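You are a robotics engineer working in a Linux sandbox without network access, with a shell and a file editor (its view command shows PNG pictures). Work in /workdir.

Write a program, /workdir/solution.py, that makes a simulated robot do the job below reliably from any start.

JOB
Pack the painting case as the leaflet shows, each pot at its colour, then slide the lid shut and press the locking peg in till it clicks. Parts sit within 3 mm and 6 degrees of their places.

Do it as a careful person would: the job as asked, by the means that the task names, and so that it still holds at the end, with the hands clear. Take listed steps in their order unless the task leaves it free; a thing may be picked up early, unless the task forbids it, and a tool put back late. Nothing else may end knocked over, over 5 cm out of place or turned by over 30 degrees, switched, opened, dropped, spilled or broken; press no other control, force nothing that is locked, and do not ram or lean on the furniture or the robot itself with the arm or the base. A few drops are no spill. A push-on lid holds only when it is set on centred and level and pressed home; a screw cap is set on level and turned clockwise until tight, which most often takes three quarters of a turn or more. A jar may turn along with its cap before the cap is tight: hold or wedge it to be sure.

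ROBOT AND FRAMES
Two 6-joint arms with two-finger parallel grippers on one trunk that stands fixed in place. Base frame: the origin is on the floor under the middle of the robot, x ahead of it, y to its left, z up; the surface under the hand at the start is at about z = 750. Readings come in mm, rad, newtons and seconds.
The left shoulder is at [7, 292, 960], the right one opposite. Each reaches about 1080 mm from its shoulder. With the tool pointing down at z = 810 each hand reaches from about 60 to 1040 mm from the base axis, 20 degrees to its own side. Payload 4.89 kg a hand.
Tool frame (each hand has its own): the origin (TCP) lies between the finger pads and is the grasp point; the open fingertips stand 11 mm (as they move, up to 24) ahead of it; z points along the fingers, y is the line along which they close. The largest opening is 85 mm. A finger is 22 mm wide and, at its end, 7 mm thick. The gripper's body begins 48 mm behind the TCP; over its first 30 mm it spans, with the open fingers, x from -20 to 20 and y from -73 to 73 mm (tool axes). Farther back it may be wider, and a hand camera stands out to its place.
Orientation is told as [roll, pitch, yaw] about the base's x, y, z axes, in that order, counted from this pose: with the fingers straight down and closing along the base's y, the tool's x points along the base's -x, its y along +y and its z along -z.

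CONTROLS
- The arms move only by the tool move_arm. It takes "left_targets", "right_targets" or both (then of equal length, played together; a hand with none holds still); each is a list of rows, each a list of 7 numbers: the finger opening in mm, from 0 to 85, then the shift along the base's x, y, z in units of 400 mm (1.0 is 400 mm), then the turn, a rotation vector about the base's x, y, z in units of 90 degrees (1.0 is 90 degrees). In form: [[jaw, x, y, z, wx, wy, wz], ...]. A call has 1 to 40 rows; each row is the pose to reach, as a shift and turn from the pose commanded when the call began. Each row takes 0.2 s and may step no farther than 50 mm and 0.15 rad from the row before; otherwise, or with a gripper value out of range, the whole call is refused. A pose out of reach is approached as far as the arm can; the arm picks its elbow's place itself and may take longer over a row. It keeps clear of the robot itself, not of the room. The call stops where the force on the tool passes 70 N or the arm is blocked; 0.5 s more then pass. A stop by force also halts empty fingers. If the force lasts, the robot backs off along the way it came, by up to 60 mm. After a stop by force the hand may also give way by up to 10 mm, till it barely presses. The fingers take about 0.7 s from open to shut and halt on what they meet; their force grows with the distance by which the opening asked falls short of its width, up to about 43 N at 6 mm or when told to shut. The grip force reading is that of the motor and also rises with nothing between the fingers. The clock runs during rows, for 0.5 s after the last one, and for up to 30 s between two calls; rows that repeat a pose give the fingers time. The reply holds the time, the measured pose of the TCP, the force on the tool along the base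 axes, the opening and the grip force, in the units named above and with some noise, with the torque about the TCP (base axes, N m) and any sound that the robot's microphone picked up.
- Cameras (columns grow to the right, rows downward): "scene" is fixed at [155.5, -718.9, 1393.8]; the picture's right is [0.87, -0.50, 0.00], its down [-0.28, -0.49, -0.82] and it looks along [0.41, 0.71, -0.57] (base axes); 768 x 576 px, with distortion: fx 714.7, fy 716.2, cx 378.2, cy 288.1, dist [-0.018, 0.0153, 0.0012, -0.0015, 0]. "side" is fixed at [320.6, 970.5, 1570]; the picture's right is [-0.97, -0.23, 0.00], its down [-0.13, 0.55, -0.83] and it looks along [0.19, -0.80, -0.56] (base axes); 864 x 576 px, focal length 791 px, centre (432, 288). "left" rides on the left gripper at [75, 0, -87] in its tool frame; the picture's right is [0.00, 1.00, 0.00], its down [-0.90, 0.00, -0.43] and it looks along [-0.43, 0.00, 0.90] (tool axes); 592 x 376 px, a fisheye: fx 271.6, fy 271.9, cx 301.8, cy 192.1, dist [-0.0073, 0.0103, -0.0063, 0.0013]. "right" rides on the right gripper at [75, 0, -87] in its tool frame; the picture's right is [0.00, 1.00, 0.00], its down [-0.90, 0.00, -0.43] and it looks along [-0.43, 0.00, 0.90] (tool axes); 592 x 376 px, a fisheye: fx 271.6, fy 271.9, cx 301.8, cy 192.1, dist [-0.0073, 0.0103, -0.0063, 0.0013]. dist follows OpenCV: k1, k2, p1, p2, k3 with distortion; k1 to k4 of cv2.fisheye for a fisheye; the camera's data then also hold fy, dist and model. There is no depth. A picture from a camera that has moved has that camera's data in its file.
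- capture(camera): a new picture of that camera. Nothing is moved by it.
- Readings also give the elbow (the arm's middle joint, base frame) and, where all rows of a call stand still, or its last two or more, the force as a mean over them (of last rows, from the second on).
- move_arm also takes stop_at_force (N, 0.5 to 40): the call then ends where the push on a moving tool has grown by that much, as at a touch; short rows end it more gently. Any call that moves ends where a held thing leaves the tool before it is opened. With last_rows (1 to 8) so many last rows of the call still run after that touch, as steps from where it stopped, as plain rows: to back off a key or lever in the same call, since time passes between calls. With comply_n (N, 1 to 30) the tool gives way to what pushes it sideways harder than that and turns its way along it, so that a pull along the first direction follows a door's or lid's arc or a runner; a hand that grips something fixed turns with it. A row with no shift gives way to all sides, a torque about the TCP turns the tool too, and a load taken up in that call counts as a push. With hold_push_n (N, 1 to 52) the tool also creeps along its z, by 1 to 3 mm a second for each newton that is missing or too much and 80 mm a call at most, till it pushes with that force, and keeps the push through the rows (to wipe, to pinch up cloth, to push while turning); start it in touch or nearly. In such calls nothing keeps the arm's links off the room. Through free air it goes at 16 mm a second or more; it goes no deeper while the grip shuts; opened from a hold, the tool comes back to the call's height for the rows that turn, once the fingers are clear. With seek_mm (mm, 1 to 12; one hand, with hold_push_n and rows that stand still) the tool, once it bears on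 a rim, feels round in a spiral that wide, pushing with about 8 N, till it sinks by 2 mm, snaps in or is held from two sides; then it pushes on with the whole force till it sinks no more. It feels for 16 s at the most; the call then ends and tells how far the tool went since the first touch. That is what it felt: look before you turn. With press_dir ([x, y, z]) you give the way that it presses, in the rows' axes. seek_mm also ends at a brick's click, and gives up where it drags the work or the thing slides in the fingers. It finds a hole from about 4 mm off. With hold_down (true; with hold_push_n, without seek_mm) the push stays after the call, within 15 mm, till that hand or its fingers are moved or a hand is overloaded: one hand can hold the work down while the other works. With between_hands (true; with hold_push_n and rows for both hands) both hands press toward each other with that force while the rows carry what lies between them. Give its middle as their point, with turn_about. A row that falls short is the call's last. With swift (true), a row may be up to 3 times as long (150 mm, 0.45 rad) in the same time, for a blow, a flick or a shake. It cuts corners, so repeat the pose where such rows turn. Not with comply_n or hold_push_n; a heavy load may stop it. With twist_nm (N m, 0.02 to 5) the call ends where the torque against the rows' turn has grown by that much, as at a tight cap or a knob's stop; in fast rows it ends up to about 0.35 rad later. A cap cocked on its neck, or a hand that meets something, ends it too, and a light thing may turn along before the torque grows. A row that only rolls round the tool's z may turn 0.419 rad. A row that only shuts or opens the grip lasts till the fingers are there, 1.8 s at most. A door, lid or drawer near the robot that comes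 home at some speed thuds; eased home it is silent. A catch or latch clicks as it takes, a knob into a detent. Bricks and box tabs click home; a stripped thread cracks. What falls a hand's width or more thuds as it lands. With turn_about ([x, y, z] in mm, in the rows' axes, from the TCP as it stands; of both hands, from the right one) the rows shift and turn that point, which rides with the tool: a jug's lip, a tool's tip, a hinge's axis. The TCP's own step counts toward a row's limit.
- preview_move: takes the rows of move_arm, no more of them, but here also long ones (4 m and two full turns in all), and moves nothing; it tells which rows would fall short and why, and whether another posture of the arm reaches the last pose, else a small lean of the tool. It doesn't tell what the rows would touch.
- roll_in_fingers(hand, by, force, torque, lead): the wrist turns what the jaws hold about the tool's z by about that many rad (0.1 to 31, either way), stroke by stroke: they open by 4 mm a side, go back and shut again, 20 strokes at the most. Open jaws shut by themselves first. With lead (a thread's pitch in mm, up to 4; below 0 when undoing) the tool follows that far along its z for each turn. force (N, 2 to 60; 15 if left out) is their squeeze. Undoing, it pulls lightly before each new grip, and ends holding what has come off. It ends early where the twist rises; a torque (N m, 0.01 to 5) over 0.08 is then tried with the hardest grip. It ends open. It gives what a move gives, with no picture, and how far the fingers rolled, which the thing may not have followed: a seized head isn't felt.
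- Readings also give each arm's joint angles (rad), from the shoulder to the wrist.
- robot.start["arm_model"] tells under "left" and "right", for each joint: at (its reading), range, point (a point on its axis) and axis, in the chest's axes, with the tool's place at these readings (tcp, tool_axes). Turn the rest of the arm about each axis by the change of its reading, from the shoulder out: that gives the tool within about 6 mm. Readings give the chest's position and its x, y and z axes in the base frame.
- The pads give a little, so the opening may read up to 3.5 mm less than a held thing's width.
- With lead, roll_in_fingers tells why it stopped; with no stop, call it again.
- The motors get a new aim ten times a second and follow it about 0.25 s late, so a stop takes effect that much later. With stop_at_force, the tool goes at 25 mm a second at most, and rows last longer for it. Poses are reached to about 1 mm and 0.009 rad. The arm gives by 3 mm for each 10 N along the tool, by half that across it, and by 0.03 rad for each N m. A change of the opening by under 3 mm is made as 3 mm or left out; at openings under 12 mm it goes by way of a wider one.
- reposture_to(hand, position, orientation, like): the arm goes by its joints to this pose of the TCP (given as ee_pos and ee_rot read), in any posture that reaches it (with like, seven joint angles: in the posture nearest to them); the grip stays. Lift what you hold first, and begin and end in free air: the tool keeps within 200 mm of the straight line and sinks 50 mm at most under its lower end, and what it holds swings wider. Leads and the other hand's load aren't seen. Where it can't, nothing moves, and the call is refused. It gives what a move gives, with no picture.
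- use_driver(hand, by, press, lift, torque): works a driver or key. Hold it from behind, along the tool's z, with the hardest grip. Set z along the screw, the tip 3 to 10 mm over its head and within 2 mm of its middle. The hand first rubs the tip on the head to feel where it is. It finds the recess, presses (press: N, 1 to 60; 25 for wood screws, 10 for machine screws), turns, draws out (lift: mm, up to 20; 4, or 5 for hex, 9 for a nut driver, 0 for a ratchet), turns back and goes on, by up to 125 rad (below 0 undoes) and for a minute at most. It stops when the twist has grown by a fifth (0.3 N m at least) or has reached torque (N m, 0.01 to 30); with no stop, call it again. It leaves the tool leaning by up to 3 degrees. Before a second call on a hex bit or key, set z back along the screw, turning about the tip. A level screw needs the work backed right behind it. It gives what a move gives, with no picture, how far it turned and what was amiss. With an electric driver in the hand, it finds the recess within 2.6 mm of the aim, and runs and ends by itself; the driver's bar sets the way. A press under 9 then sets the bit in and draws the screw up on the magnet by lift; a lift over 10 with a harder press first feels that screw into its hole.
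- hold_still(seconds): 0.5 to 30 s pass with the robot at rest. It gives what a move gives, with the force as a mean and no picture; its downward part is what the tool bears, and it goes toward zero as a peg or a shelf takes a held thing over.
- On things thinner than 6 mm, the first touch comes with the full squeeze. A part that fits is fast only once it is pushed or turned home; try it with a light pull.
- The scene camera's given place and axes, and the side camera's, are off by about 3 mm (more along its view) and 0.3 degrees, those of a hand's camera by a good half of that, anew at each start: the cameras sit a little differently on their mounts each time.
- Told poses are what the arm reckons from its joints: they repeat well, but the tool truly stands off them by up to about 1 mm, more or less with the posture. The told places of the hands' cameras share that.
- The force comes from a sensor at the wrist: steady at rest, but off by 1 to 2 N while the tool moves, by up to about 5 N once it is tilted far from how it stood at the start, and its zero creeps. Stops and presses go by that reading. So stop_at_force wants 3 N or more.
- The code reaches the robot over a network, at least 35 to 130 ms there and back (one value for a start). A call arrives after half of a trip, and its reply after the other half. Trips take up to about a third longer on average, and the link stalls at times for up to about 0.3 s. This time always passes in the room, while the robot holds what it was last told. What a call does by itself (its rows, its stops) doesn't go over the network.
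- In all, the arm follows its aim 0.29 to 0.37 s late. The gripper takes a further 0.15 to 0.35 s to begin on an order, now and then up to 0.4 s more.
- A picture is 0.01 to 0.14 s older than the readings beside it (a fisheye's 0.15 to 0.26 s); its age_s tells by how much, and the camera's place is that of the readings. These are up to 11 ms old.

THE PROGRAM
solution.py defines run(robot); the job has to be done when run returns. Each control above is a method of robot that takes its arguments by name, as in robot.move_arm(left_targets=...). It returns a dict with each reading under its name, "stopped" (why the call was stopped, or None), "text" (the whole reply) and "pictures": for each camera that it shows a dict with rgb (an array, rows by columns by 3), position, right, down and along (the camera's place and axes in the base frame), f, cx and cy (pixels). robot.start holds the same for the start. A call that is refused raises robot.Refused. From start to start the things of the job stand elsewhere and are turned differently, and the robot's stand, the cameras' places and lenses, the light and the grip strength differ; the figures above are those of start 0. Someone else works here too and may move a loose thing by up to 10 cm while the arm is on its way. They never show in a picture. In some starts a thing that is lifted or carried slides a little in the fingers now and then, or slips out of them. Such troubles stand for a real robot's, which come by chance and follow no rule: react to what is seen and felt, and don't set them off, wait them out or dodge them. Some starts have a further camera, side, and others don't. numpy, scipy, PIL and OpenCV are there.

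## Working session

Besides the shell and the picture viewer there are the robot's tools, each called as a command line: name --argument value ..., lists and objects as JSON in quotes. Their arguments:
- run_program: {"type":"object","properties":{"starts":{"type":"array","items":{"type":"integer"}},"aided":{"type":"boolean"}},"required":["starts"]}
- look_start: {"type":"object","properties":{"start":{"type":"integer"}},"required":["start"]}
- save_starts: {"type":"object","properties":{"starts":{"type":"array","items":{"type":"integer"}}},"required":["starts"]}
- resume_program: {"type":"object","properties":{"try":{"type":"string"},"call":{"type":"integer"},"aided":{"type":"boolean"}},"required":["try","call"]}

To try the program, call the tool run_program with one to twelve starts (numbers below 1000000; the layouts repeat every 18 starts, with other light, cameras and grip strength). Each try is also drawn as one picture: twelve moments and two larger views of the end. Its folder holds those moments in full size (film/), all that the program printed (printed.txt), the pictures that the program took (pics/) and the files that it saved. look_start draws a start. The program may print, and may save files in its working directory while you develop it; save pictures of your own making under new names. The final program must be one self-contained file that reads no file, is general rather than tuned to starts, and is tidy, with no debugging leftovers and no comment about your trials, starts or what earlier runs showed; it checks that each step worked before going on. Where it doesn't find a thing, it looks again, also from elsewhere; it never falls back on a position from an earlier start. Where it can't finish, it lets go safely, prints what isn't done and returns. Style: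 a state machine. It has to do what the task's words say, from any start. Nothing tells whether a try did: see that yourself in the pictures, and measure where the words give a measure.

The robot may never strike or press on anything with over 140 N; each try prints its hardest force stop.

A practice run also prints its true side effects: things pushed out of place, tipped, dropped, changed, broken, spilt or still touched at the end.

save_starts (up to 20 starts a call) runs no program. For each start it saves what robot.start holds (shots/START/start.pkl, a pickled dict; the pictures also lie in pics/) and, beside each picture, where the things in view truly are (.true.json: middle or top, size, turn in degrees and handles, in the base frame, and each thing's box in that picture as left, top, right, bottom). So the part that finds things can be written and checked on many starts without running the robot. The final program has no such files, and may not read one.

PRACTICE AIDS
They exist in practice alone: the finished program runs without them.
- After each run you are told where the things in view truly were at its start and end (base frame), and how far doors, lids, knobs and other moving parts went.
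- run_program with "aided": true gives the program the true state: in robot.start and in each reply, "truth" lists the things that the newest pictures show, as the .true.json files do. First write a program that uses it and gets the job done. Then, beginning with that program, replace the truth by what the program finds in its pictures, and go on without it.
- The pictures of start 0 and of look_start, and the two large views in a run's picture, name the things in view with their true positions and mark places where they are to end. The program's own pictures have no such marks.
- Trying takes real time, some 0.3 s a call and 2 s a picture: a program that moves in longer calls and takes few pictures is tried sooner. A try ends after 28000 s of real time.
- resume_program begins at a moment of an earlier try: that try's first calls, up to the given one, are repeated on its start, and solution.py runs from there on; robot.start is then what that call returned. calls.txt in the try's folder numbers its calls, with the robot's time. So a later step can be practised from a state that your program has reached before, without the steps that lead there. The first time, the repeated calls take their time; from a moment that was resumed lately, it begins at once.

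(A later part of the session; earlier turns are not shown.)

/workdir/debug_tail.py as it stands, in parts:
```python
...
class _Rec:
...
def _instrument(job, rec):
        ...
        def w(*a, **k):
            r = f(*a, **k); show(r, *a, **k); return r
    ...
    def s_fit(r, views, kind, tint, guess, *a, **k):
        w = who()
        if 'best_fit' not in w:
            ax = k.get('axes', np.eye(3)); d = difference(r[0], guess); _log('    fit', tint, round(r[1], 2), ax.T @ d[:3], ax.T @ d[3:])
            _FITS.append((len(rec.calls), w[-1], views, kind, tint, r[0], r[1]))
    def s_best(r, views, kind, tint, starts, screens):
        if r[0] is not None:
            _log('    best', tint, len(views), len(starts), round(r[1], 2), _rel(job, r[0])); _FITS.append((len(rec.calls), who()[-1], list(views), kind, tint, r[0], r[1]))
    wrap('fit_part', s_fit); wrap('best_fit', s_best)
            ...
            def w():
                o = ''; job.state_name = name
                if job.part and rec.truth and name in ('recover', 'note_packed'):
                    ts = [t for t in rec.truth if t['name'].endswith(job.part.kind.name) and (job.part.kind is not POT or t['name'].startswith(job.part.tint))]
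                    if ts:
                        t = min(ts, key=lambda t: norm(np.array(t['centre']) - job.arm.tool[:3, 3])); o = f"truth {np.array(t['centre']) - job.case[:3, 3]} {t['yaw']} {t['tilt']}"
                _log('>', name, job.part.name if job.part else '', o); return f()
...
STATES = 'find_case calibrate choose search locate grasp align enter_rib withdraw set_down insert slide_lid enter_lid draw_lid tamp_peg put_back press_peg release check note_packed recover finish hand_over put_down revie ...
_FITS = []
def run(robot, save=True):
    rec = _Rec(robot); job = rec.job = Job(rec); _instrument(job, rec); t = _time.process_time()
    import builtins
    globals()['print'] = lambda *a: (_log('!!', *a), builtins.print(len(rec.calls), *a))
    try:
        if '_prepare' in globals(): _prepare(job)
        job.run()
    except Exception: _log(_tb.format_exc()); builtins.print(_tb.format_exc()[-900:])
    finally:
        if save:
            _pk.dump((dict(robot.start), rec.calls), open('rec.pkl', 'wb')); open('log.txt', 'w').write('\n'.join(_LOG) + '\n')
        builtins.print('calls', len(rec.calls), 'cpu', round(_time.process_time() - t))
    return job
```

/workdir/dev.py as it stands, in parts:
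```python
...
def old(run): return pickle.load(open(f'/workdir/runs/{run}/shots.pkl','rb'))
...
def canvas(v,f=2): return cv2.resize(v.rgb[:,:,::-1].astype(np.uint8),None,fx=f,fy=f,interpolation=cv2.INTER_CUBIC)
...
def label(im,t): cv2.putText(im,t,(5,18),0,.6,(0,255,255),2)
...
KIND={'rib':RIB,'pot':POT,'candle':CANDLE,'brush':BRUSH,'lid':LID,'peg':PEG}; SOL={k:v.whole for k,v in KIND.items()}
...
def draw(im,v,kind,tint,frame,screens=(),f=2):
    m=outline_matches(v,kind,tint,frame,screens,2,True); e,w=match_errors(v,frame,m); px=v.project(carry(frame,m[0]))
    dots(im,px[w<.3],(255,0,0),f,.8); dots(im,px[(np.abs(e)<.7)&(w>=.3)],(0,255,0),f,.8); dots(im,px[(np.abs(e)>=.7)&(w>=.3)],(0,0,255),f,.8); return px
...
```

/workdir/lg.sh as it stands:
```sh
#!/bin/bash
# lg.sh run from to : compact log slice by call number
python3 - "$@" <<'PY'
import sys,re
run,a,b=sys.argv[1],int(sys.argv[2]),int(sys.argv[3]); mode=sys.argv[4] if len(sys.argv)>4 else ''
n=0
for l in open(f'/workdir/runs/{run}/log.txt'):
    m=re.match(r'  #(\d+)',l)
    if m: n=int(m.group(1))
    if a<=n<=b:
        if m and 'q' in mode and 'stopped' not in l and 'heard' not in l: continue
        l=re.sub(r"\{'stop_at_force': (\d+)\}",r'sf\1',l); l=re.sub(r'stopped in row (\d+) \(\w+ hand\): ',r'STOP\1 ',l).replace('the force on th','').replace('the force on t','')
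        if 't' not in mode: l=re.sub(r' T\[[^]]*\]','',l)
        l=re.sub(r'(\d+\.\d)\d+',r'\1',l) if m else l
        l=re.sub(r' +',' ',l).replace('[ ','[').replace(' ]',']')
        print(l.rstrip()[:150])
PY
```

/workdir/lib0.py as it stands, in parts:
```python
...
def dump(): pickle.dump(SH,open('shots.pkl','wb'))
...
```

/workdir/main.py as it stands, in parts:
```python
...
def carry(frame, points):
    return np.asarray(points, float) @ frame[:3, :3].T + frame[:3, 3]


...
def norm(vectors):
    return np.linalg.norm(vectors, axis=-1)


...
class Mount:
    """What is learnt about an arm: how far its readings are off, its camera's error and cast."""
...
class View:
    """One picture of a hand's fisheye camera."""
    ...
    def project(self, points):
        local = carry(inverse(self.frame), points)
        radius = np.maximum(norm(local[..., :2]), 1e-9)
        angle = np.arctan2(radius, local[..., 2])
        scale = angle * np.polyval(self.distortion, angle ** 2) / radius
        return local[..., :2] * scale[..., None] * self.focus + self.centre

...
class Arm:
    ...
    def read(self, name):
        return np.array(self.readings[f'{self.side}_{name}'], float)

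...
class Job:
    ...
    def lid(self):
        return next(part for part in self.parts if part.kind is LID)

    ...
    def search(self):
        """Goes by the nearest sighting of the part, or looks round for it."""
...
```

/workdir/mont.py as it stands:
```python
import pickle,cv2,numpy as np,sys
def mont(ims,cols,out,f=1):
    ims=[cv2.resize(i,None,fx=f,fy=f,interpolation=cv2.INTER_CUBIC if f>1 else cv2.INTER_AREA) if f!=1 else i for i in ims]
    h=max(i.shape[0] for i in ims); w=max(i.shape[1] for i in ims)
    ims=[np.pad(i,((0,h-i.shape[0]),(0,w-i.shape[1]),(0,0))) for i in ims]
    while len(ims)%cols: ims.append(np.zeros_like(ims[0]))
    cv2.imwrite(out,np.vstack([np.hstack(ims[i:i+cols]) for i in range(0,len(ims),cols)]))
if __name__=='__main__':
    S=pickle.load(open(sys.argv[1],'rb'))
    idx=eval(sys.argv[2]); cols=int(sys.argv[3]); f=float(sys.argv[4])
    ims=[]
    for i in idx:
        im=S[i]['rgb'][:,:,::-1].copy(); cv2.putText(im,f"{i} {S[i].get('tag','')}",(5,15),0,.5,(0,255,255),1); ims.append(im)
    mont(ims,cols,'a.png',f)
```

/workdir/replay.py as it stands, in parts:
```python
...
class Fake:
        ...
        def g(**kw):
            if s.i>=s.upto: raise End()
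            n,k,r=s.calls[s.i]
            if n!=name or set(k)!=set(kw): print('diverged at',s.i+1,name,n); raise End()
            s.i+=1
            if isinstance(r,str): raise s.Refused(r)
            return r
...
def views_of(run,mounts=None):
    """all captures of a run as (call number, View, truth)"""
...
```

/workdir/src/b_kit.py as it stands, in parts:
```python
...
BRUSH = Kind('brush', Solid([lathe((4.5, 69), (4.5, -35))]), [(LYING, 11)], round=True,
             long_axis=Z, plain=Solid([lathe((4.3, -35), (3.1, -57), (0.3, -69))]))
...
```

```bash
cd /workdir && ls runs/012_start22 runs/012_start23; tail -5 runs/012_start22/printed.txt; tail -3 runs/012_start22/calls.txt | cut -c1-200; ./lg.sh 012_start27 183 204 t; echo; ./lg.sh 012_start28 186 204
```

```text
runs/012_start22:
calls.txt
film
film.png
pics
printed.txt
solution.py

runs/012_start23:
pics
printed.txt
solution.py
162 brush: it slipped out of the fingers
171 299.8 s capture
172 302.5 s move_arm
173 302.5 s capture
 #183 capture right
 fit pink 0.65 [0.16 0.47 -0.] [-0. 0. -0.03]
> note_packed lid truth [0.28 -1.5 49.03] -90.0 0
> choose lid
> search peg
> locate peg
 #184 346.5 r20 p[-132.8 -181.3 121.6] r[-1.7 0.2 -66.5] F[0.3, -0.1, -0.4] T[0.0, 0.0, 0.0] w84.8
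 #185 349.0 r7 p[-152.1 -199.7 124.9] r[-2.1 -0.8 -89.9] F[0.1, -0.1, -0.1] T[0.0, 0.0, 0.0] w84.8
 #186 capture right TRUE [-207.7 -198.4 15.9] yaw -69.0 tilt 0
 best brass 1 3 0.75 [-208.83 -199.68 14.59] z[-0.01 -0.02 1.] x[0.99 0.12 0.01]
 #187 351.6 r6 p[-209.2 -201.8 91.4] r[0.5 1.0 -90.0] F[0.5, 0.1, -0.1] T[-0.0, 0.0, 0.0] w29.1
 #188 capture right TRUE [-207.7 -198.4 15.9] yaw -69.0 tilt 0
 best brass 2 5 0.74 [-208.06 -198.77 17.06] z[-0. -0.02 1.] x[1. -0.01 0.]
> grasp peg
 #189 355.2 r10 p[-207.7 -200.1 45.0] r[0.5 1.0 -89.9] F[0.2, 0.1, 0.9] T[-0.0, 0.0, 0.0] w29.1 sf5
 #190 356.7 r1 p[-207.6 -200. 45.1] r[0.1 0.6 -89.9] F[0.0, -0.2, 0.7] T[0.0, -0.0, 0.0] w14.8
> align peg
 #191 358.9 r6 p[-207.7 -200.2 111.3] r[0.1 0.6 -89.9] F[0.3, -0.6, -0.9] T[0.0, 0.0, 0.0] w14.8
 #192 362.4 r13 p[0.2 -187.8 110.7] r[0.1 -0.4 -90.0] F[-0.7, -0.2, -0.1] T[0.0, -0.0, 0.0] w14.8
 #193 capture right TRUEHELD [1.5 -0.0 28.6] tilt 1 est [0.8 -0. 27.9]
 fit brass 0.91 [0. -0.41 0.] [-0.02 -0. 0.01]
 fit brass 0.9 [-1.44 -0.41 2.21] [-0.02 0.49 0.]
 fit pink 0.78 [-0.89 -0.07 0.] [-0. 0. 0.06]
> insert peg
 #194 364.7 r4 p[1.1 -117.9 91.1] r[0.1 -0.4 -90.0] F[0.3, -1.0, 0.4] T[0.1, 0.0, 0.0] w14.8
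 #195 366.4 r10 p[0.7 -117.5 87.0] r[0.1 -0.4 -90.0] F[0.1, -0.4, -0.5] T[0.0, 0.0, 0.0] w14.8 sf4 STOP5
 #196 368.4 r4 p[0.2 -117.0 89.9] r[0.1 -0.4 -90.0] F[0.5, -0.2, -0.3] T[0.0, 0.0, 0.0] w14.8
 #197 370.1 r9 p[0.2 -117.0 84.1] r[0.1 -0.4 -90.0] F[0.3, -0.7, 0.5] T[0.1, 0.0, 0.0] w14.8 sf4 STOP5
> press_peg peg
 #198 374.0 r15 p[0.7 -114.4 71.3] r[0.1 -0.1 -89.9] F[-3.7, 3.8, 19.7] T[0.1, 0.1, 0.0] w14.3 sf32
 #199 375.9 r1 p[0.7 -114.4 71.3] r[0.2 -0.1 -89.9] F[-0.2, -0.5, 0.0] T[0.0, 0.0, 0.0] w22.4
 #200 377.4 r3 p[0.3 -117.6 97.2] r[-0.1 -0.5 -89.9] F[0.4, -0.5, -0.4] T[0.0, 0.0, 0.0] w22.4
!! peg: the hand could not get there
> recover peg truth [1.18 -100.43 51.03] 0.0 90
 #201 381.5 r16 p[0.5 -113.4 214.6] r[0. 0.4 0.1] F[0.0, -0.5, -0.1] T[0.0, 0.0, 0.0] w85.1
 #202 capture right
> search peg
 #203 384.3 r8 p[-75.4 0.1 214.6] r[0. 0.4 0.1] F[0.4, -1.1, 0.4] T[0.1, 0.0, 0.0] w85.1
 #204 capture right

 #186 capture right TRUE [-211.4 -194.7 15.3] yaw -161.0 tilt 0
 best brass 1 3 0.76 [-214.17 -196.77 11.22] z[-0.01 -0.02 1.] x[1. 0.09 0.02]
 #187 351.5 r6 p[-215.2 -198.6 91.2] r[0.6 1.4 -89.7] F[0.5, 0.4, 0.5] w29.2
 #188 capture right TRUE [-211.4 -194.7 15.3] yaw -161.0 tilt 0
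 best brass 2 5 0.75 [-212.72 -194.82 16.44] z[0. -0.02 1.] x[0.99 0.16 0.]
> grasp peg
 #189 355.1 r10 p[-212.4 -195.2 44.2] r[0.1 1.2 -89.7] F[0.6, 0.6, 0.4] w29.2 sf5
 #190 356.9 r1 p[-212.6 -195.2 44.2] r[0. 1.2 -89.7] F[0.2, 0.1, 0.0] w15.2
> align peg
 #191 359.2 r6 p[-212.7 -195.1 111.1] r[0. 1.2 -89.7] F[0.3, -0.4, -0.1] w15.2
 #192 362.8 r13 p[-0.1 -187.1 110.8] r[-0.1 0.6 -89.7] F[0.7, 0.3, -0.7] w15.2
 #193 capture right TRUEHELD [0.2 0.5 28.5] tilt 2 est [-0.0 -0. 27.8]
 fit brass 0.78 [0.05 -0.55 -0.01] [-0.34 0.01 0.23]
 fit brass 0.87 [-0.97 -0.68 1.6] [-1.16 0.75 -0.02]
 fit pink 0.7 [0.46 -0.34 0.] [-0. -0. -0.07]
> insert peg
 #194 364.9 r4 p[0.4 -117.1 90.7] r[-0.5 0.4 -89.7] F[0.3, 0.6, -0.3] w15.2
 #195 366.9 r10 p[0.8 -117.2 83.1] r[-0.5 0.4 -89.7] F[0.5, 0.3, 0.5] w14.8 sf4 STOP5
> press_peg peg
 #196 370.8 r15 p[1.2 -116.5 68.1] r[-0.2 0.4 -89.7] F[-0.4, 1.7, 16.5] w14.4 sf32
 #197 372.8 r1 p[1.1 -116.5 68.1] r[-0.4 0.4 -89.8] F[1.0, 0.3, 0.7] w22.4
 #198 374.4 r3 p[0.6 -117.9 96.1] r[-0.2 0.5 -89.7] F[0.0, -0.2, -0.3] w22.4
> tamp_peg peg
 #199 376.7 r5 p[0.3 -116.6 103.3] r[-0.1 0. -90.3] F[0.1, -0.1, -0.3] w0.0
 #200 381.6 r20 p[0.1 -116.7 74.5] r[-0.1 0. -90.3] F[0.6, -0.1, 1.1] w0.0 sf32
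 #201 383.2 r3 p[-0.4 -116.9 104.2] r[-0.0 0. -90.3] F[0.6, 0.0, -0.1] w0.0
!! peg: it did not click
> recover peg truth [0.91 -99.22 49.32] 176.0 90
 #202 384.9 r1 p[-0.4 -116.8 104.3] r[-0.1 0. -90.3] F[0.3, -0.1, -0.4] w24.8
 #203 389.1 r16 p[0.0 -116.4 214.8] r[0. 0. -0.5] F[0.5, 0.3, 0.2] w85.2
 #204 capture right
> search peg
```

```bash
cd /workdir && for r in 26 30 20 21; do echo == $r; awk '/> align peg/{f=1} f{print} /> check peg|> recover peg/{if(f)exit}' runs/012_start$r/log.txt | sed -E 's/ T\[[^]]*\]//; s/stopped in row.*tool/STOP/; s/ +/ /g' | cut -c1-150 | tail -n +4; done; ./lg.sh 011_start1 263 275
```

```text
== 26
 #205 capture right TRUEHELD [ 0.03 -0.23 28.5 ] tilt 1 est [ 0.42 -0. 28.42]
 fit brass 0.87 [ 0.06 -0.8 -0.01] [-0.26 0.01 0.17]
 fit brass 0.86 [-0.43 -0.78 0.79] [-0.52 0.38 -0. ]
 fit pink 0.65 [-0.27 0.11 -0. ] [ 0. -0. -0.13]
> insert peg 
 #206 394.0 r4 p[ 0.71 -117.88 91.66] r[ 0. 0.74 -89.9 ] F[0.0, 0.0, 0.1] w14.7 
 #207 396.2 r10 p[ 0.51 -117.68 82.36] r[ 0. 0.63 -89.9 ] F[0.1, -0.4, 1.2] w14.7 {'stop_at_force': 4} stopped in row 7 (right hand): the force on t 
> press_peg peg 
 #208 400.3 r15 p[ 1.21 -116.58 66.86] r[ 0. 0.74 -89.9 ] F[-5.1, 0.4, 17.1] w14.7 {'stop_at_force': 32} ['heard: snap']
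 #209 402.3 r1 p[ 1.21 -116.58 66.86] r[ -0.11 0.63 -89.9 ] F[0.0, -0.6, 0.9] w22.8 
 #210 403.8 r3 p[ 0.81 -117.68 95.46] r[ 0. 0.63 -89.9 ] F[0.2, -0.4, -0.4] w22.8 
> check peg 
== 30
 #213 capture right TRUEHELD [ 0.4 -0. 29.2] tilt 0 est [ 0.57 0. 28.17]
 fit brass 0.79 [ 0.08 -0.15 -0. ] [ 0.02 0.04 -0.01]
 fit brass 0.89 [-0.25 -0.13 0.72] [ 0.15 1.76 -0.01]
 fit pink 0.68 [-1.14 -0.3 0. ] [-0. -0. 0.1]
> insert peg 
 #214 395.8 r4 p[ 0.98 -116.52 92.72] r[ 0.17 -1.89 -89.73] F[0.0, 0.3, 0.5] w14.8 
 #215 398.1 r10 p[ 1.28 -116.52 80.12] r[ 0.4 -1.89 -89.73] F[0.4, 0.1, -1.4] w14.8 {'stop_at_force': 4} stopped in row 8 (right hand): the force on t
> press_peg peg 
 #216 402.0 r15 p[ 1.98 -116.12 67.72] r[ 0.4 -1.83 -89.61] F[-1.4, 0.1, 17.9] w14.8 {'stop_at_force': 32} ['heard: snap']
 #217 404.7 r1 p[ 1.98 -116.12 67.82] r[ 0.4 -1.83 -89.61] F[0.4, -1.0, 1.1] w22.5 
 #218 406.5 r3 p[ 0.28 -115.72 94.32] r[ 0.4 -1.83 -89.61] F[-0.3, 0.4, 0.1] w22.5 
!! peg: the hand could not get there
> recover peg truth [ 2.08 -116.52 41.32] -91.0 0
== 20
 #293 capture right TRUEHELD [ 2.35 -0.1 28.32] tilt 2 est [ 0.23 0. 27.69]
 fit brass 0.76 [ 0.16 1.47 -0.03] [ 0.43 0.01 -0.26]
 fit brass 0.82 [-0.1 1.39 0.5 ] [1.1 0.23 0.06]
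 fit pink 0.77 [-0.59 0.09 0. ] [-0. 0. 0.02]
> insert peg 
 #294 535.2 r4 p[ -1.35 -117.23 90.61] r[ 0.52 0.17 -89.9 ] F[-0.3, 1.1, -0.6] w14.8 
 #295 537.3 r10 p[ -1.45 -117.13 82.11] r[ 0.57 0.17 -89.9 ] F[0.0, 0.8, 1.5] w14.8 {'stop_at_force': 4} stopped in row 6 (right hand): the force on t
> press_peg peg 
 #296 541.3 r15 p[ -1.25 -115.53 69.61] r[ 0.69 0.57 -89.9 ] F[-5.4, 5.3, 22.9] w14.5 {'stop_at_force': 32} 
 #297 543.0 r1 p[ -1.05 -115.83 69.71] r[ 0.69 0.57 -89.9 ] F[-0.1, 0.8, 1.3] w23.2 
 #298 544.6 r3 p[ -1.85 -117.83 94.91] r[ 0.63 0.17 -89.9 ] F[-0.1, 0.5, 0.5] w23.2 
!! peg: the hand could not get there
> recover peg truth [ 1.35 -98.93 49.81] 0.0 90
== 21
 #250 capture right TRUEHELD [ 0.32 -0.53 31. ] tilt 1 est [ 0.37 0. 28.58]
 fit brass 0.88 [-0.02 -0.02 0. ] [-0.03 -0.01 0.02]
 fit brass 0.89 [-1.57 -0.03 2.37] [-0.07 0.43 0. ]
 fit pink 0.71 [-0.87 -0.05 0. ] [-0. -0. 0.07]
> insert peg 
 #251 470.8 r4 p[ -1.42 -117.36 91.63] r[ 0.23 0.69 -90.81] F[-0.1, -0.3, 0.3] w14.9 
 #252 472.5 r10 p[ -1.22 -116.86 87.63] r[ 0.23 0.63 -90.81] F[0.2, 0.4, -0.8] w14.9 {'stop_at_force': 4} stopped in row 5 (right hand): the force on 
 #253 474.2 r4 p[ -2.12 -117.16 90.43] r[ -0.17 0.29 -90.81] F[0.3, 0.1, -0.2] w14.9 
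 #254 476.0 r9 p[ -1.62 -117.06 85.23] r[ -0.06 0.4 -90.81] F[-0.2, -0.3, 0.6] w14.9 {'stop_at_force': 4} stopped in row 5 (right hand): the force on 
> press_peg peg 
 #255 480.2 r15 p[ -1.72 -116.76 71.73] r[ 0.11 0.52 -90.81] F[-1.5, 0.8, 18.0] w14.4 {'stop_at_force': 32} 
 #256 482.6 r1 p[ -1.72 -116.66 71.73] r[ 0.11 0.52 -90.81] F[0.2, -0.1, 0.4] w22.3 
 #257 484.1 r3 p[ -1.92 -117.66 97.73] r[ -0.34 0.23 -90.76] F[-0.2, 0.4, -0.7] w22.3 
!! peg: the hand could not get there
> recover peg truth [ -1.42 -100.96 49.73] 0.0 90
 #263 436.3 r5 p[-0.5 -115.6 113.5] r[0.8 -0.6 -90.0] F[-0.8, -0.1, -1.4] w14.7
 #264 capture right
 fit brass 0.87 [0.09 0.15 0.06] [0.02 0.02 -0.]
 case 1.0 [-0.12 0.03 -0.26 -0.01]
> insert peg
 #265 437.6 r2 p[-0.2 -115.4 93.7] r[1.0 -0.5 -90.1] F[0.1, 0.7, -0.8] w14.7
 #266 439.5 r10 p[-0.4 -115.6 83.5] r[1.2 -0.5 -90.1] F[-1.0, 0.3, -0.2] w14.7 sf4 STOP7
 #267 441.0 r4 p[-1.3 -115.0 86.6] r[0.5 -0.8 -90.0] F[-0.2, -0.2, -0.1] w14.7
 #268 442.5 r7 p[-0.7 -114.7 82.9] r[0.5 -0.8 -90.0] F[-0.4, 0.6, -0.3] w14.7 sf4 STOP5
 #269 444.0 r4 p[-1.4 -115.7 84.9] r[0.5 -0.2 -90.0] F[-0.1, 0.0, -0.9] w14.7
 #270 445.4 r7 p[-1.1 -116.4 82.7] r[0.6 -0.2 -90.0] F[-0.5, 0.5, -0.1] w14.7 sf4 STOP4
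 #271 446.9 r4 p[0.3 -116.0 85.8] r[0.6 -0.2 -90.0] F[-0.2, 0.7, -1.2] w14.7
 #272 448.1 r7 p[-0.4 -116.0 83.5] r[0.5 -0.2 -90.0] F[-0.6, 0.2, -1.1] w14.7 sf4 STOP3
 #273 449.6 r4 p[-1.1 -115.3 87.2] r[0.9 -1.0 -89.6] F[-0.3, 0.1, -1.5] w14.7
 #274 451.1 r7 p[-0.5 -115.5 82.8] r[1.0 -1.0 -89.6] F[-0.3, 0.6, -0.2] w14.7 sf4 STOP4
 #275 452.6 r4 p[-1.3 -114.5 86.0] r[0.6 -0.2 -90.0] F[-0.7, 0.5, -0.3] w14.7
```

```bash
cd /workdir && cat > v4.py <<'E'
from replay import *
T=[]
for s in (20,21,24,25,26,27,28,30):
    run=f'012_start{s}'; log=open(f'runs/{run}/log.txt').read()
    import re
    n=int(re.search(r'> check lid.*?#(\d+) capture',log,re.S).group(1))
    V={a:v for a,b,v,t in views_of(run)}; v=V[n]
    im=canvas(v,1); g=im[40:120,250:350].astype(int).sum(2); g=cv2.blur(g.astype(np.float32),(9,9)); y,x=np.unravel_index(g.argmin(),g.shape); x+=250;y+=40
    t=cv2.resize(im[max(0,y-30):max(0,y-30)+50,x-25:x+25],None,fx=7,fy=7,interpolation=cv2.INTER_CUBIC); t=np.clip((t/255.)**.6*255,0,255).astype(np.uint8); label(t,str(s)); T.append(t)
cv2.imwrite('a.png',np.vstack([np.hstack(T[:4]),np.hstack(T[4:])]))
E
python3 v4.py; ./lg.sh 011_start1 276 300 | tail -14; ./lg.sh 012_start27 176 181;  ./lg.sh 012_start24 208 218 q
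```

```text
 #284 469.1 r1 p[-1.1 -115.0 69.0] r[1.3 -0.4 -90.1] F[0.2, 0.5, -0.1] w22.7
 #285 470.4 r3 p[-2.2 -115.5 97.1] r[0.9 -0.2 -90.1] F[-0.1, 0.4, -0.6] w22.7
> check peg truth [-0.56 -114.57 42.29] 56.0 0
 #286 472.1 r5 p[-0.4 -101.6 99.6] r[0.1 0. -90.0] F[-0.3, -0.2, -0.3] w85.1
 #287 capture right
 case 1.0 [-0.11 -0.01 -0.09 -0.04]
 fit brass 0.81 [-0.05 2.1 -0.03] [0.12 -0.02 -0.01]
> note_packed peg truth [-0.46 -114.56 42.38] 56.0 0
> choose peg
> finish
 #288 473.2 r1 p[-0.3 -101.5 99.6] r[0.1 0. -90.0] F[-0.4, -0.1, -0.2] w85.1
 #289 476.5 r13 p[-60.8 -369.6 219.9] r[0.1 -0.2 0.2] F[-0.9, 0.5, -0.4] w85.1
 #290 477.4 l1 p[-61.2 371.4 219.6] r[0.2 -0.2 0.2] F[-0.8, 0.2, 0.3] w84.8
!! The case is packed, shut and locked.
 #176 324.8 r12 p[0.7 -220.5 71.5] r[0.5 0.6 90.0] F[0.1, -0.8, -0.9] w14.0 sf4
> slide_lid lid
 #177 328.7 r14 p[1.0 -151.6 70.4] r[0.2 0.2 90.0] F[0.3, -1.2, -0.7] w14.0 sf5
 #178 332.6 r15 p[0.8 -81.0 71.0] r[0.2 0.2 90.0] F[-0.1, -1.1, -1.5] w14.0 sf5
 #179 336.1 r12 p[0.7 -29.3 70.8] r[0.2 0.2 90.0] F[0.2, -0.6, -1.5] w14.0 sf5 STOP12 the force on
> release lid
 #180 337.7 r1 p[0.6 -29.5 70.8] r[0.2 0.2 90.0] F[0.6, -0.6, -0.1] w22.1
 #181 339.2 r3 p[0.5 -29.9 106.0] r[0.2 0.2 90.0] F[0.3, -1.1, -0.6] w22.1
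> check lid
> check lid
 fit pink 0.74 [0.68 0.83 -0.] [-0. 0. 0.25]
> note_packed lid truth [-0.03 -1.76 47.97] -90.0 0
> choose lid
> search peg
> locate peg
 best brass 1 1 0.39 [-194.22 -223.25 8.47] z[-0.03 0.06 -1.] x[1. 0.09 -0.02]
!! peg: it is not where it was last seen
> recover peg truth [-188.03 -212.76 14.97] 25.0 0
 best brass 1 2 0.92 [-182.53 -214.04 7.41] z[0.04 -0.02 -1.] x[1. -0.04 0.04]
> search peg
 best brass 1 2 0.82 [-183.1 -211.32 7.85] z[0.02 0.02 -1.] x[1. -0.02 0.02]
```

View /workdir/a.png

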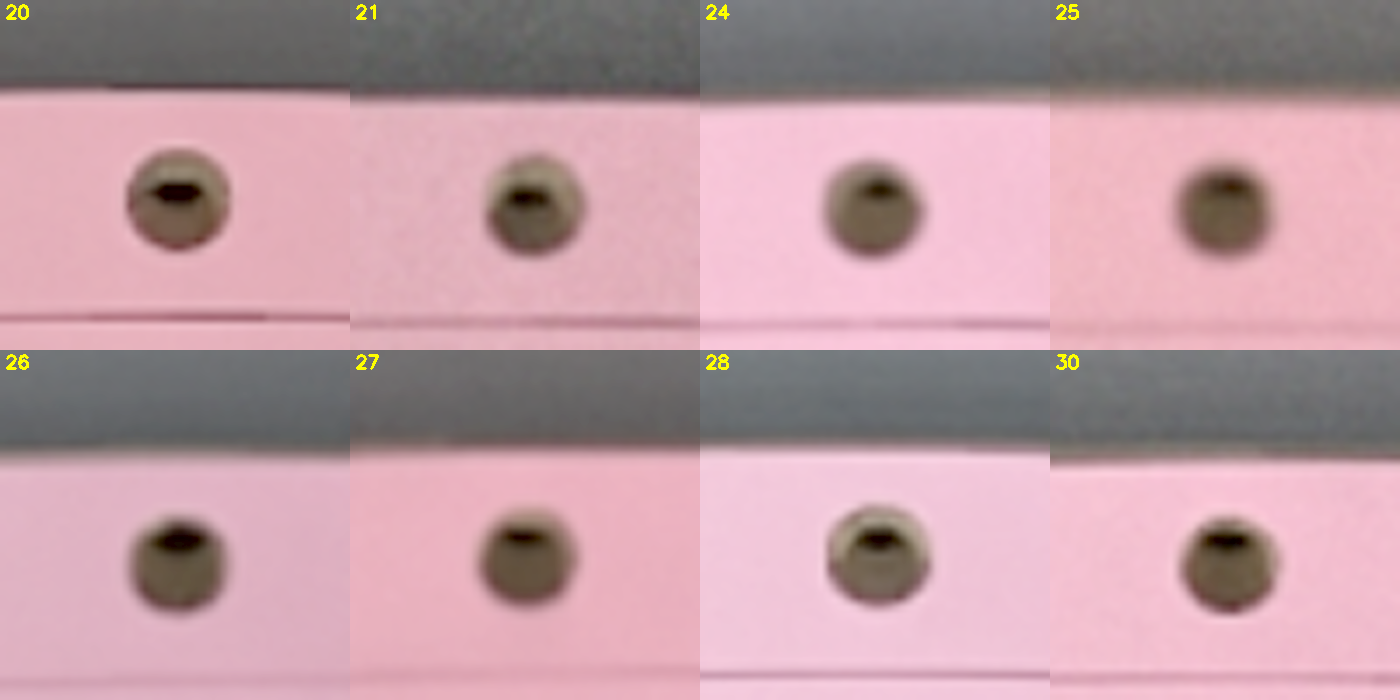

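```bash
cd /workdir && cat > show.py <<'E'
"""show.py RUN:CALL ... : pictures with the fits made on them, using the run's own code"""
from replay import *
import re
def own_replay(run,upto=None,hook=None):
    m=types.ModuleType('sol'); sys.modules['sol']=m
    exec(open(f'/workdir/runs/{run}/solution.py').read(),m.__dict__)
    holder={}; old=m.__dict__.get('_prepare')
    def prep(job):
        holder.update(job=job)
        if old: old(job)
        if hook: hook(m,job)
    m._prepare=prep
    import io,contextlib
    with contextlib.redirect_stdout(io.StringIO()):
        try: m.run(Fake(run,upto),save=False)
        except End: pass
    return m,holder['job']
if __name__=='__main__':
    T=[]
    for a in sys.argv[1:]:
        run,n=a.split(':'); V={x:v for x,b,v,t in views_of(run)}
        for n in n.split(','):
            im=canvas(V[int(n)],1); label(im,f'{run[-2:]} {n}'); T.append(im)
    T+=[T[0]*0]*(len(T)%2)
    cv2.imwrite('a.png',np.vstack([np.hstack(T[i:i+2]) for i in range(0,len(T),2)]))
E
./lg.sh 012_start24 210 218 | cut -c1-110; ./lg.sh 012_start25 183 188 | cut -c1-110; python3 show.py 012_start24:214,216 012_start25:186 012_start27:202
```

```text
 #210 390.2 r5 p[-0.4 -60.2 100.3] r[0. -0.1 89.7] F[0.0, 0.1, -0.1] w85.2
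 #211 capture right
 fit pink 0.74 [0.68 0.83 -0.] [-0. 0. 0.25]
> note_packed lid truth [-0.03 -1.76 47.97] -90.0 0
> choose lid
> search peg
> locate peg
 #212 395.5 r20 p[-117.0 -161.1 123.4] r[-11.5 -21.4 -64.] F[0.2, 0.0, 0.5] w85.2
 #213 397.9 r7 p[-134.8 -176.4 127.1] r[-2.1 -27.5 -88.9] F[-0.4, 0.2, 1.0] w85.2
 #214 capture right TRUE [-187.8 -212.9 14.9] yaw 25.0 tilt 0
 best brass 1 1 0.39 [-194.22 -223.25 8.47] z[-0.03 0.06 -1.] x[1. 0.09 -0.02]
!! peg: it is not where it was last seen
> recover peg truth [-188.03 -212.76 14.97] 25.0 0
 #215 402.6 r16 p[-170.5 -212.3 215.4] r[0. -0.1 -0.4] F[-0.5, 0.3, -0.2] w85.2
 #216 capture right
 best brass 1 2 0.92 [-182.53 -214.04 7.41] z[0.04 -0.02 -1.] x[1. -0.04 0.04]
> search peg
 #217 404.9 r5 p[-170.4 -239.9 215.3] r[0. -0.1 -0.4] F[-0.2, 0.6, 0.1] w85.2
 #218 capture right
 best brass 1 2 0.82 [-183.1 -211.32 7.85] z[0.02 0.02 -1.] x[1. -0.02 0.02]
 #183 capture right
 fit pink 0.7 [-0. 0.41 0.] [0. -0. 0.26]
> note_packed lid truth [1.99 -3.36 48.59] -90.0 0
> choose lid
> search peg
> locate peg
 #184 332.5 r20 p[-135.1 -187.9 124.0] r[-11.6 -22.8 -64.] F[1.1, 2.0, -0.3] w85.0
 #185 334.6 r7 p[-155.2 -206.5 127.5] r[-1.3 -29.3 -89.2] F[0.7, 2.4, 0.0] w85.0
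 #186 capture right TRUE [-205.0 -242.4 15.5] yaw 27.0 tilt 0
 best brass 1 1 0.42 [-212.06 -249.92 12.07] z[-0.03 0.01 -1.] x[1. -0.07 -0.03]
!! peg: it is not where it was last seen
> recover peg truth [-204.01 -243.36 15.59] 27.0 0
 #187 338.7 r16 p[-168.6 -244.6 215.4] r[0. -0.0 0.] F[0.4, 0.5, -1.0] w85.0
 #188 capture right
 best brass 1 2 0.93 [-204.76 -243.05 13.09] z[0. -0.01 -1.] x[1. -0.08 0.]
> search peg
```

View /workdir/a.png

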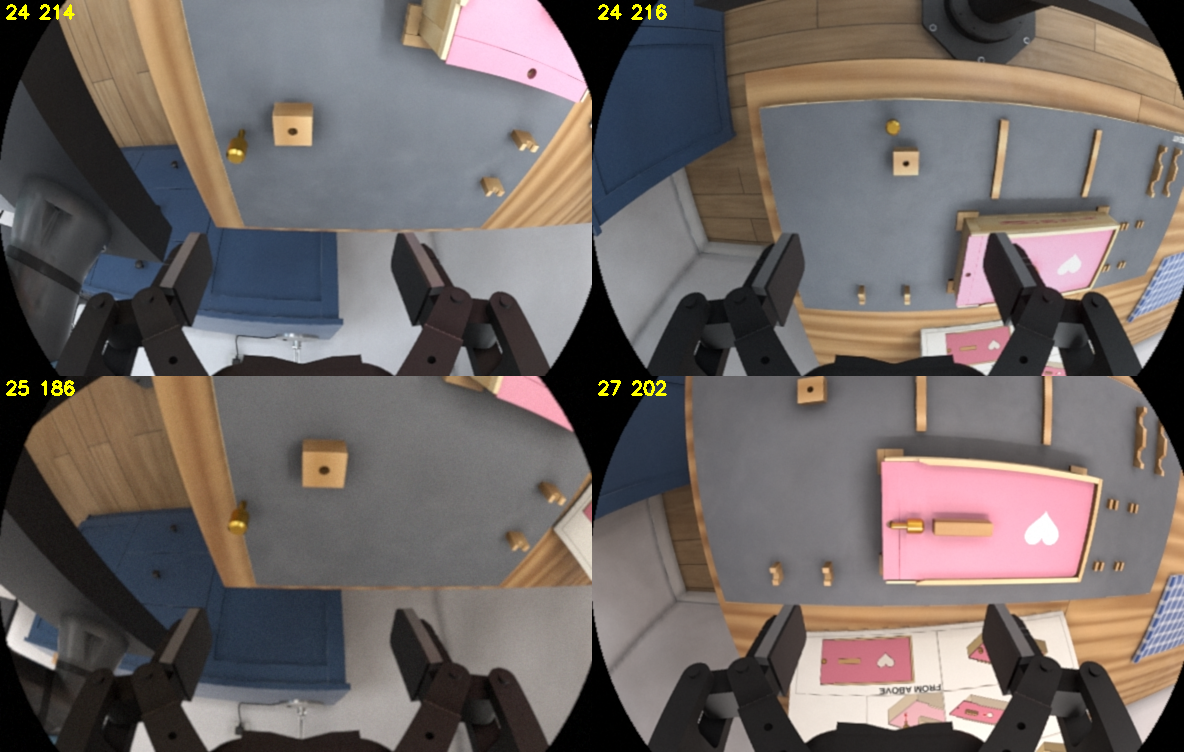

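```bash
cd /workdir && ./lg.sh 012_start30 163 176 | cut -c1-125; echo; ./lg.sh 012_start21 100 104 | cut -c1-125; echo ...;  ./lg.sh 012_start21 119 127 | cut -c1-125; echo ...; ./lg.sh 012_start21 204 214 | cut -c1-125; echo; ./lg.sh 012_start26 70 78 | cut -c1-125
```

```text
 #163 capture right TRUE [71.4 -246.1 16.2] yaw 180.0 tilt 90
 best purple 2 5 0.71 [71.75 -244.72 19.34] z[-0. 1. -0.03] x[0.07 -0.03 -1.]
> grasp brush
 #164 295.2 r10 p[70.5 -236.5 40.9] r[0.1 2.0 90.1] F[0.4, -1.0, 0.8] w23.2 sf5
 #165 296.8 r1 p[70.5 -236.5 41.2] r[0.1 2.0 90.1] F[0.9, -0.5, 1.6] w8.5
> align brush
 #166 298.3 r4 p[70.0 -236.7 85.] r[0.4 2.2 90.1] F[0.4, 0.9, -0.3] w8.0
 #167 301.9 r14 p[-0.3 -16.7 82.2] r[0. 0.5 90.0] F[0.3, -0.4, -0.1] w8.0
 #168 capture right TRUEHELD [9.4 0.2 24.9] tilt 92 est [7.6 -0. 22.1]
 fit purple 0.75 [0.15 0.07 0.] [0.04 -0.05 0.08]
 fit purple 0.69 [-1.02 0.17 3.67] [-0.01 -2.51 -0.06]
 case 0.94 [-0.17 -0.4 -0.08 0.29]
> insert brush
 #169 303.3 r2 p[-0.1 -28.5 62.2] r[-0.1 0.5 90.0] F[0.0, 0.1, 0.4] w8.0
 #170 305.4 r7 p[0.5 -27.8 53.1] r[-0.2 0.4 90.0] F[1.1, 0.2, 7.3] w0.0 sf4 STOP7
!! brush: it slipped out of the fingers
> recover brush truth [0.61 -38.05 24.38] -179.0 90
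 #171 313.1 r1 p[0.5 -28.0 53.3] r[-0.2 0.4 90.0] F[0.0, 0.5, 0.1] w18.8
 #172 314.1 r1 p[-0.1 -29.5 76.5] r[0.2 0.5 90.1] F[0.0, -0.4, -0.3] w18.8
 #173 318.0 r16 p[-0.4 -27.8 214.5] r[0.1 0.1 0.5] F[0.7, 0.4, -0.1] w84.8
 #174 capture right
 best purple 1 2 0.84 [0.46 -37.34 24.7] z[-0.02 1. 0.03] x[-0.01 0.03 -1.]
 best brass 1 4 0.68 [-143.73 -201.28 17.39] z[-0.01 -0.02 1.] x[1. 0. 0.01]
> search brush
> locate brush
 #175 322.4 r16 p[54.9 -23.5 126.2] r[0.2 -1.7 91.1] F[-0.3, 0.2, 0.3] w84.8
 #176 capture right TRUE [0.5 -38.0 24.3] yaw -180.0 tilt 90
 best purple 1 3 0.85 [0.37 -36.6 26.09] z[-0.01 1. -0.02] x[0. -0.02 -1.]

 #100 capture right
 case 1.0 [-0.65 -0.08 -0.08 -0.11]
 fit yellow 0.66 [0.57 -0.53 -0.05] [0.04 -0. 0.17]
> note_packed yellow pot truth [-23.88 62.09 18.71] 99.0 0
> choose yellow pot
> search green pot
> locate green pot
 #101 181.2 r10 p[38.2 -160.9 124.5] r[-1.2 -0.2 90.0] F[0.1, 0.6, 0.4] w84.7
 #102 capture right TRUE [-16.1 -159.9 13.7] yaw 142.0 tilt 0
 best green 1 4 0.78 [-15.63 -160.04 14.] z[0.01 -0. 1.] x[0.99 0.13 -0.01]
 #103 183.4 r6 p[-15.8 -160.3 88.0] r[0.4 -0.1 90.0] F[0.3, -0.1, 0.5] w42.5
 #104 capture right TRUE [-75.1 -173.2 13.7] yaw 148.0 tilt 0
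 best green 2 9 0.0 [-14.93 -160.96 16.26] z[0.01 -0.01 1.] x[0.98 0.19 -0.]
!! green pot: it is not where it was last seen
> recover green pot truth [-75.88 -172.91 13.71] 148.0 0
...
 #119 216.0 r3 p[-70.2 -297.6 46.8] r[0.1 59.8 -100.1] F[-2.5, 0.0, 1.1] w35.3
> search green pot
> locate green pot
 #120 217.1 r2 p[-70.7 -297.5 76.9] r[0.1 59.7 -100.1] F[-2.4, 0.1, 0.9] w35.3
 #121 221.1 r16 p[1.1 -207.0 115.4] r[-0.2 -35.7 -100.1] F[-0.3, 2.2, -1.3] w85.2
 #122 capture right TRUE [-59.8 -244.1 11.7] yaw -9.0 tilt 88
 best green 1 1 0.78 [-61.36 -249.21 10.23] z[0.13 0.98 -0.13] x[-0.99 0.13 -0.02]
 #123 223.1 r6 p[-55.8 -198.6 80.1] r[-0.2 -37.3 -97.6] F[0.8, 2.2, -0.9] w42.5
 #124 capture right TRUE [-59.8 -244.1 11.7] yaw -9.0 tilt 88
 best green 2 1 0.74 [-59.98 -246.64 13.01] z[0.14 0.98 -0.12] x[-0.99 0.13 -0.06]
> grasp green pot
 #125 226.8 r14 p[-57.7 -223.7 28.4] r[0. -37.1 -98.3] F[0.1, 2.3, -1.1] w42.5 sf5
 #126 228.2 r1 p[-57.6 -223.7 28.3] r[0. -37.1 -98.3] F[0.3, 2.3, -0.8] w25.7
!! green pot: the fingers did not close on it
> recover green pot truth [-60.88 -243.91 11.71] -10.0 88
 #127 229.6 r1 p[-57.6 -223.7 28.3] r[0. -37.1 -98.3] F[0.1, 2.3, -1.1] w38.4
...
 #204 376.4 r1 p[70.3 -236.4 40.1] r[-0.2 1.4 90.0] F[-0.5, 0.5, 0.2] w8.9
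> align brush
 #205 378.3 r4 p[69.9 -236.3 84.] r[-0.2 1.7 90.0] F[-0.1, 0.5, 0.0] w8.9
 #206 382.0 r14 p[-1.1 -16.5 82.5] r[-0.1 0.6 90.0] F[-0.3, 0.0, -0.1] w8.9
 #207 capture right TRUEHELD [7.2 0.4 23.1] tilt 91 est [8.0 -0. 22.0]
 fit purple 0.65 [0.27 -0.35 -0.01] [0.06 -0.05 0.09]
 fit purple 0.59 [-1.26 -0.53 3.61] [0. -2.59 0.28]
 fit purple 0.6 [-0.28 -0.54 3.72] [-0.01 8.45 0.31]
 fit purple 0.54 [-2.92 -0.49 3.06] [0. -12.27 0.27]
 fit purple 0.6 [0.95 -0.55 4.36] [-0.01 19.37 0.34]
 fit purple 0.51 [-6.32 -0.81 4.16] [0.05 -13.67 0.81]
 case 0.99 [0.31 -0.21 -0.24 -0.11]
> insert brush
 #208 383.8 r2 p[-0.6 -28.4 62.3] r[-0.1 0.6 90.0] F[-0.1, 0.2, 0.1] w8.9
 #209 386.9 r7 p[-0.9 -28.3 48.6] r[-0.1 0.6 90.0] F[-0.3, 0.4, 1.0] w8.9 sf4 STOP7
> release brush
 #210 388.4 r1 p[-1.0 -28.3 48.6] r[-0.1 0.6 90.0] F[-0.4, 0.0, 0.3] w17.5
 #211 389.9 r3 p[-0.7 -27.6 83.2] r[-0.1 0.6 90.0] F[0.1, 0.0, -0.1] w17.5
> check brush
 #212 391.8 r5 p[-0.1 -20.8 99.9] r[-0.2 0.1 89.5] F[0.3, 0.1, 0.2] w85.2
 #213 capture right
 case 0.96 [0.12 0.2 -0.01 -0.02]
 fit purple 0.78 [0.43 -2.96 0.39] [0.32 -0. 0.01]
!! brush: it does not sit in its place
> recover brush truth [-0.94 -36.02 24.64] 180.0 90
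 #214 396.4 r16 p[-0.3 -36.7 214.3] r[-0.2 0.1 -0.6] F[-0.2, -0.1, -0.2] w85.2

 #70 capture right
 case 1.0 [-0.26 -0.3 -0.33 -0.07]
 fit blue 0.71 [-0.11 -0.49 -0.01] [0. 0.09 -0.16]
> note_packed blue pot truth [-23.7 95.33 19.51] 93.0 0
> choose blue pot
> search red pot
> locate red pot
 #71 134.3 r13 p[-70.2 -279.0 121.7] r[-3.9 -29.6 91.5] F[0.1, 1.0, 0.5] w85.0
 #72 capture right TRUE [-120.8 -244.1 14.5] yaw 134.0 tilt 0
 best red 1 1 0.72 [-121.22 -241.44 16.39] z[0.05 0. -1.] x[1. 0.06 0.05]
 #73 136.6 r6 p[-125.2 -278.7 82.2] r[-3.7 -30.3 91.7] F[0.1, 0.2, 1.4] w40.2
 #74 capture right TRUE [-120.8 -244.1 14.5] yaw 134.0 tilt 0
 best red 2 1 0.7 [-120.76 -241.94 16.79] z[-0.06 0.03 -1.] x[1. -0.04 -0.06]
> grasp red pot
 #75 140.2 r13 p[-120.4 -257.1 36.8] r[4.1 -31.5 87.7] F[-0.3, 0.4, 1.7] w40.2 sf5
 #76 141.6 r1 p[-120.4 -257.2 36.9] r[4.1 -31.5 87.7] F[-0.6, 0.1, 2.2] w28.0
!! red pot: the fingers did not close on it
> recover red pot truth [-121.7 -243.67 15.51] 134.0 0
 #77 142.9 r1 p[-120.4 -257.2 36.9] r[4.1 -31.5 87.7] F[-0.1, 0.4, 1.7] w36.4
 #78 144.1 r2 p[-120.2 -257.4 82.9] r[4.1 -31.5 87.7] F[-0.6, 0.3, 0.9] w36.4
```

```bash
cd /workdir && cat > collect.py <<'E'
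"""collects close views with fits and truth from aided runs -> fits.pkl"""
from show import *
out=[]
for run in sys.argv[1:]:
    m,job=own_replay(run)
    start,calls=pickle.load(open(f'runs/{run}/rec.pkl','rb'))
    for n,who,views,kind,tint,frame,q in m._FITS:
        if calls[n-1][0]!='capture': continue
        tr=calls[n-1][2].get('truth') or []
        ts=[t for t in tr if t['name'].endswith(kind.name) and (kind.name!='pot' or t['name'].startswith(tint))]
        if not ts: continue
        t=min(ts,key=lambda t:norm(np.array(t['centre'])-frame[:3,3]))
        pics=[dict(rgb=v.rgb.astype(np.uint8),told=v.told,focus=v.focus,centre=v.centre,distortion=v.distortion,tool=v.tool,mount=dict(v.mount.__dict__),width=float(v.hand.pieces[0][:,1].min()*2)) for v in views]
        out.append(dict(run=run,n=n,who=who,pics=pics,kind=kind.name,tint=tint,frame=frame,q=q,truth=t))
pickle.dump(out,open('fits.pkl','wb'))
E
cat >> dev.py <<'E'
def mkview(p):
    m=Mount(); m.__dict__.update(p['mount']); t=p['told']
    return View(dict(rgb=p['rgb'],right=t[:3,0],down=t[:3,1],along=t[:3,2],position=t[:3,3]-m.offset,f=p['focus'][0],fy=p['focus'][1],cx=p['centre'][0],cy=p['centre'][1],dist=p['distortion'][:4][::-1]),m,p['tool'],p['width'])
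E
sed -i "s/^            _FITS.append((len(rec.calls), w\[-1\]/            if _KEEP: _FITS.append((len(rec.calls), w[-1]/; s/_rel(job, r\[0\])); _FITS.append/_rel(job, r[0])); _KEEP and _FITS.append/; s/^_FITS = \[\]/_FITS = []; _KEEP = False/; s/^    rec = _Rec(robot);/    globals()['_KEEP'] = not save; rec = _Rec(robot);/" debug_tail.py
time python3 collect.py 012_start2{0,1,4,6,7,8} 012_start30 && cat > t13.py <<'E'
from dev import *
D=pickle.load(open('fits.pkl','rb'))
for k in KIND:
    for nv in (2,):
        R=np.array([d['frame'][:3,3]-d['truth']['centre'] for d in D if d['kind']==k and len(d['pics'])==nv and d['q']>.6]); print(k,nv,len(R),np.median(R,0),R.std(0))
T=[]
for d in [d for d in D if d['kind']=='brush' and len(d['pics'])==2][:3]:
    for p in d['pics']:
        v=mkview(p); im=canvas(v,6); px=draw(im,v,BRUSH,'purple',d['frame'],(),6)
        a,b=(v.project(carry(d['frame'],[0,0,z]))*6 for z in (-75,75)); u=(b-a)/1500; w=np.array([-u[1],u[0]])
        M=np.array([[u[0],w[0],a[0]-w[0]*90],[u[1],w[1],a[1]-w[1]*90]]); T.append(cv2.warpAffine(im,M,(1500,180),flags=cv2.INTER_LINEAR|cv2.WARP_INVERSE_MAP))
    print(d['frame'][:3,3]-d['truth']['centre'],d['frame'][:3,2])
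cv2.imwrite('a.png',np.vstack(T))
E
python3 t13.py
```

```text
rib 2 14 [ 0.09 -0.73  0.38] [1.14 1.1  0.8 ]
pot 2 32 [-0.06 -0.3   1.15] [0.83 1.24 0.9 ]
candle 2 14 [-0.04 -0.59  0.33] [0.96 1.17 0.6 ]
brush 2 9 [ 0.21 -0.76  1.84] [1.08 1.06 0.74]
lid 2 7 [-0.05 -1.04 -6.94] [0.82 0.99 0.7 ]
peg 2 6 [ 0.07 -0.09  1.09] [0.89 1.11 4.99]
[ 1.55 -1.45  2.47] [ 0.    1.   -0.03]
[ 1.44 -1.04  1.85] [ 0.01  1.   -0.02]
[ 1.06 -0.77  0.76] [ 0.01  1.   -0.01]
real	2m5.041s
user	2m21.013s
sys	0m3.190s
```

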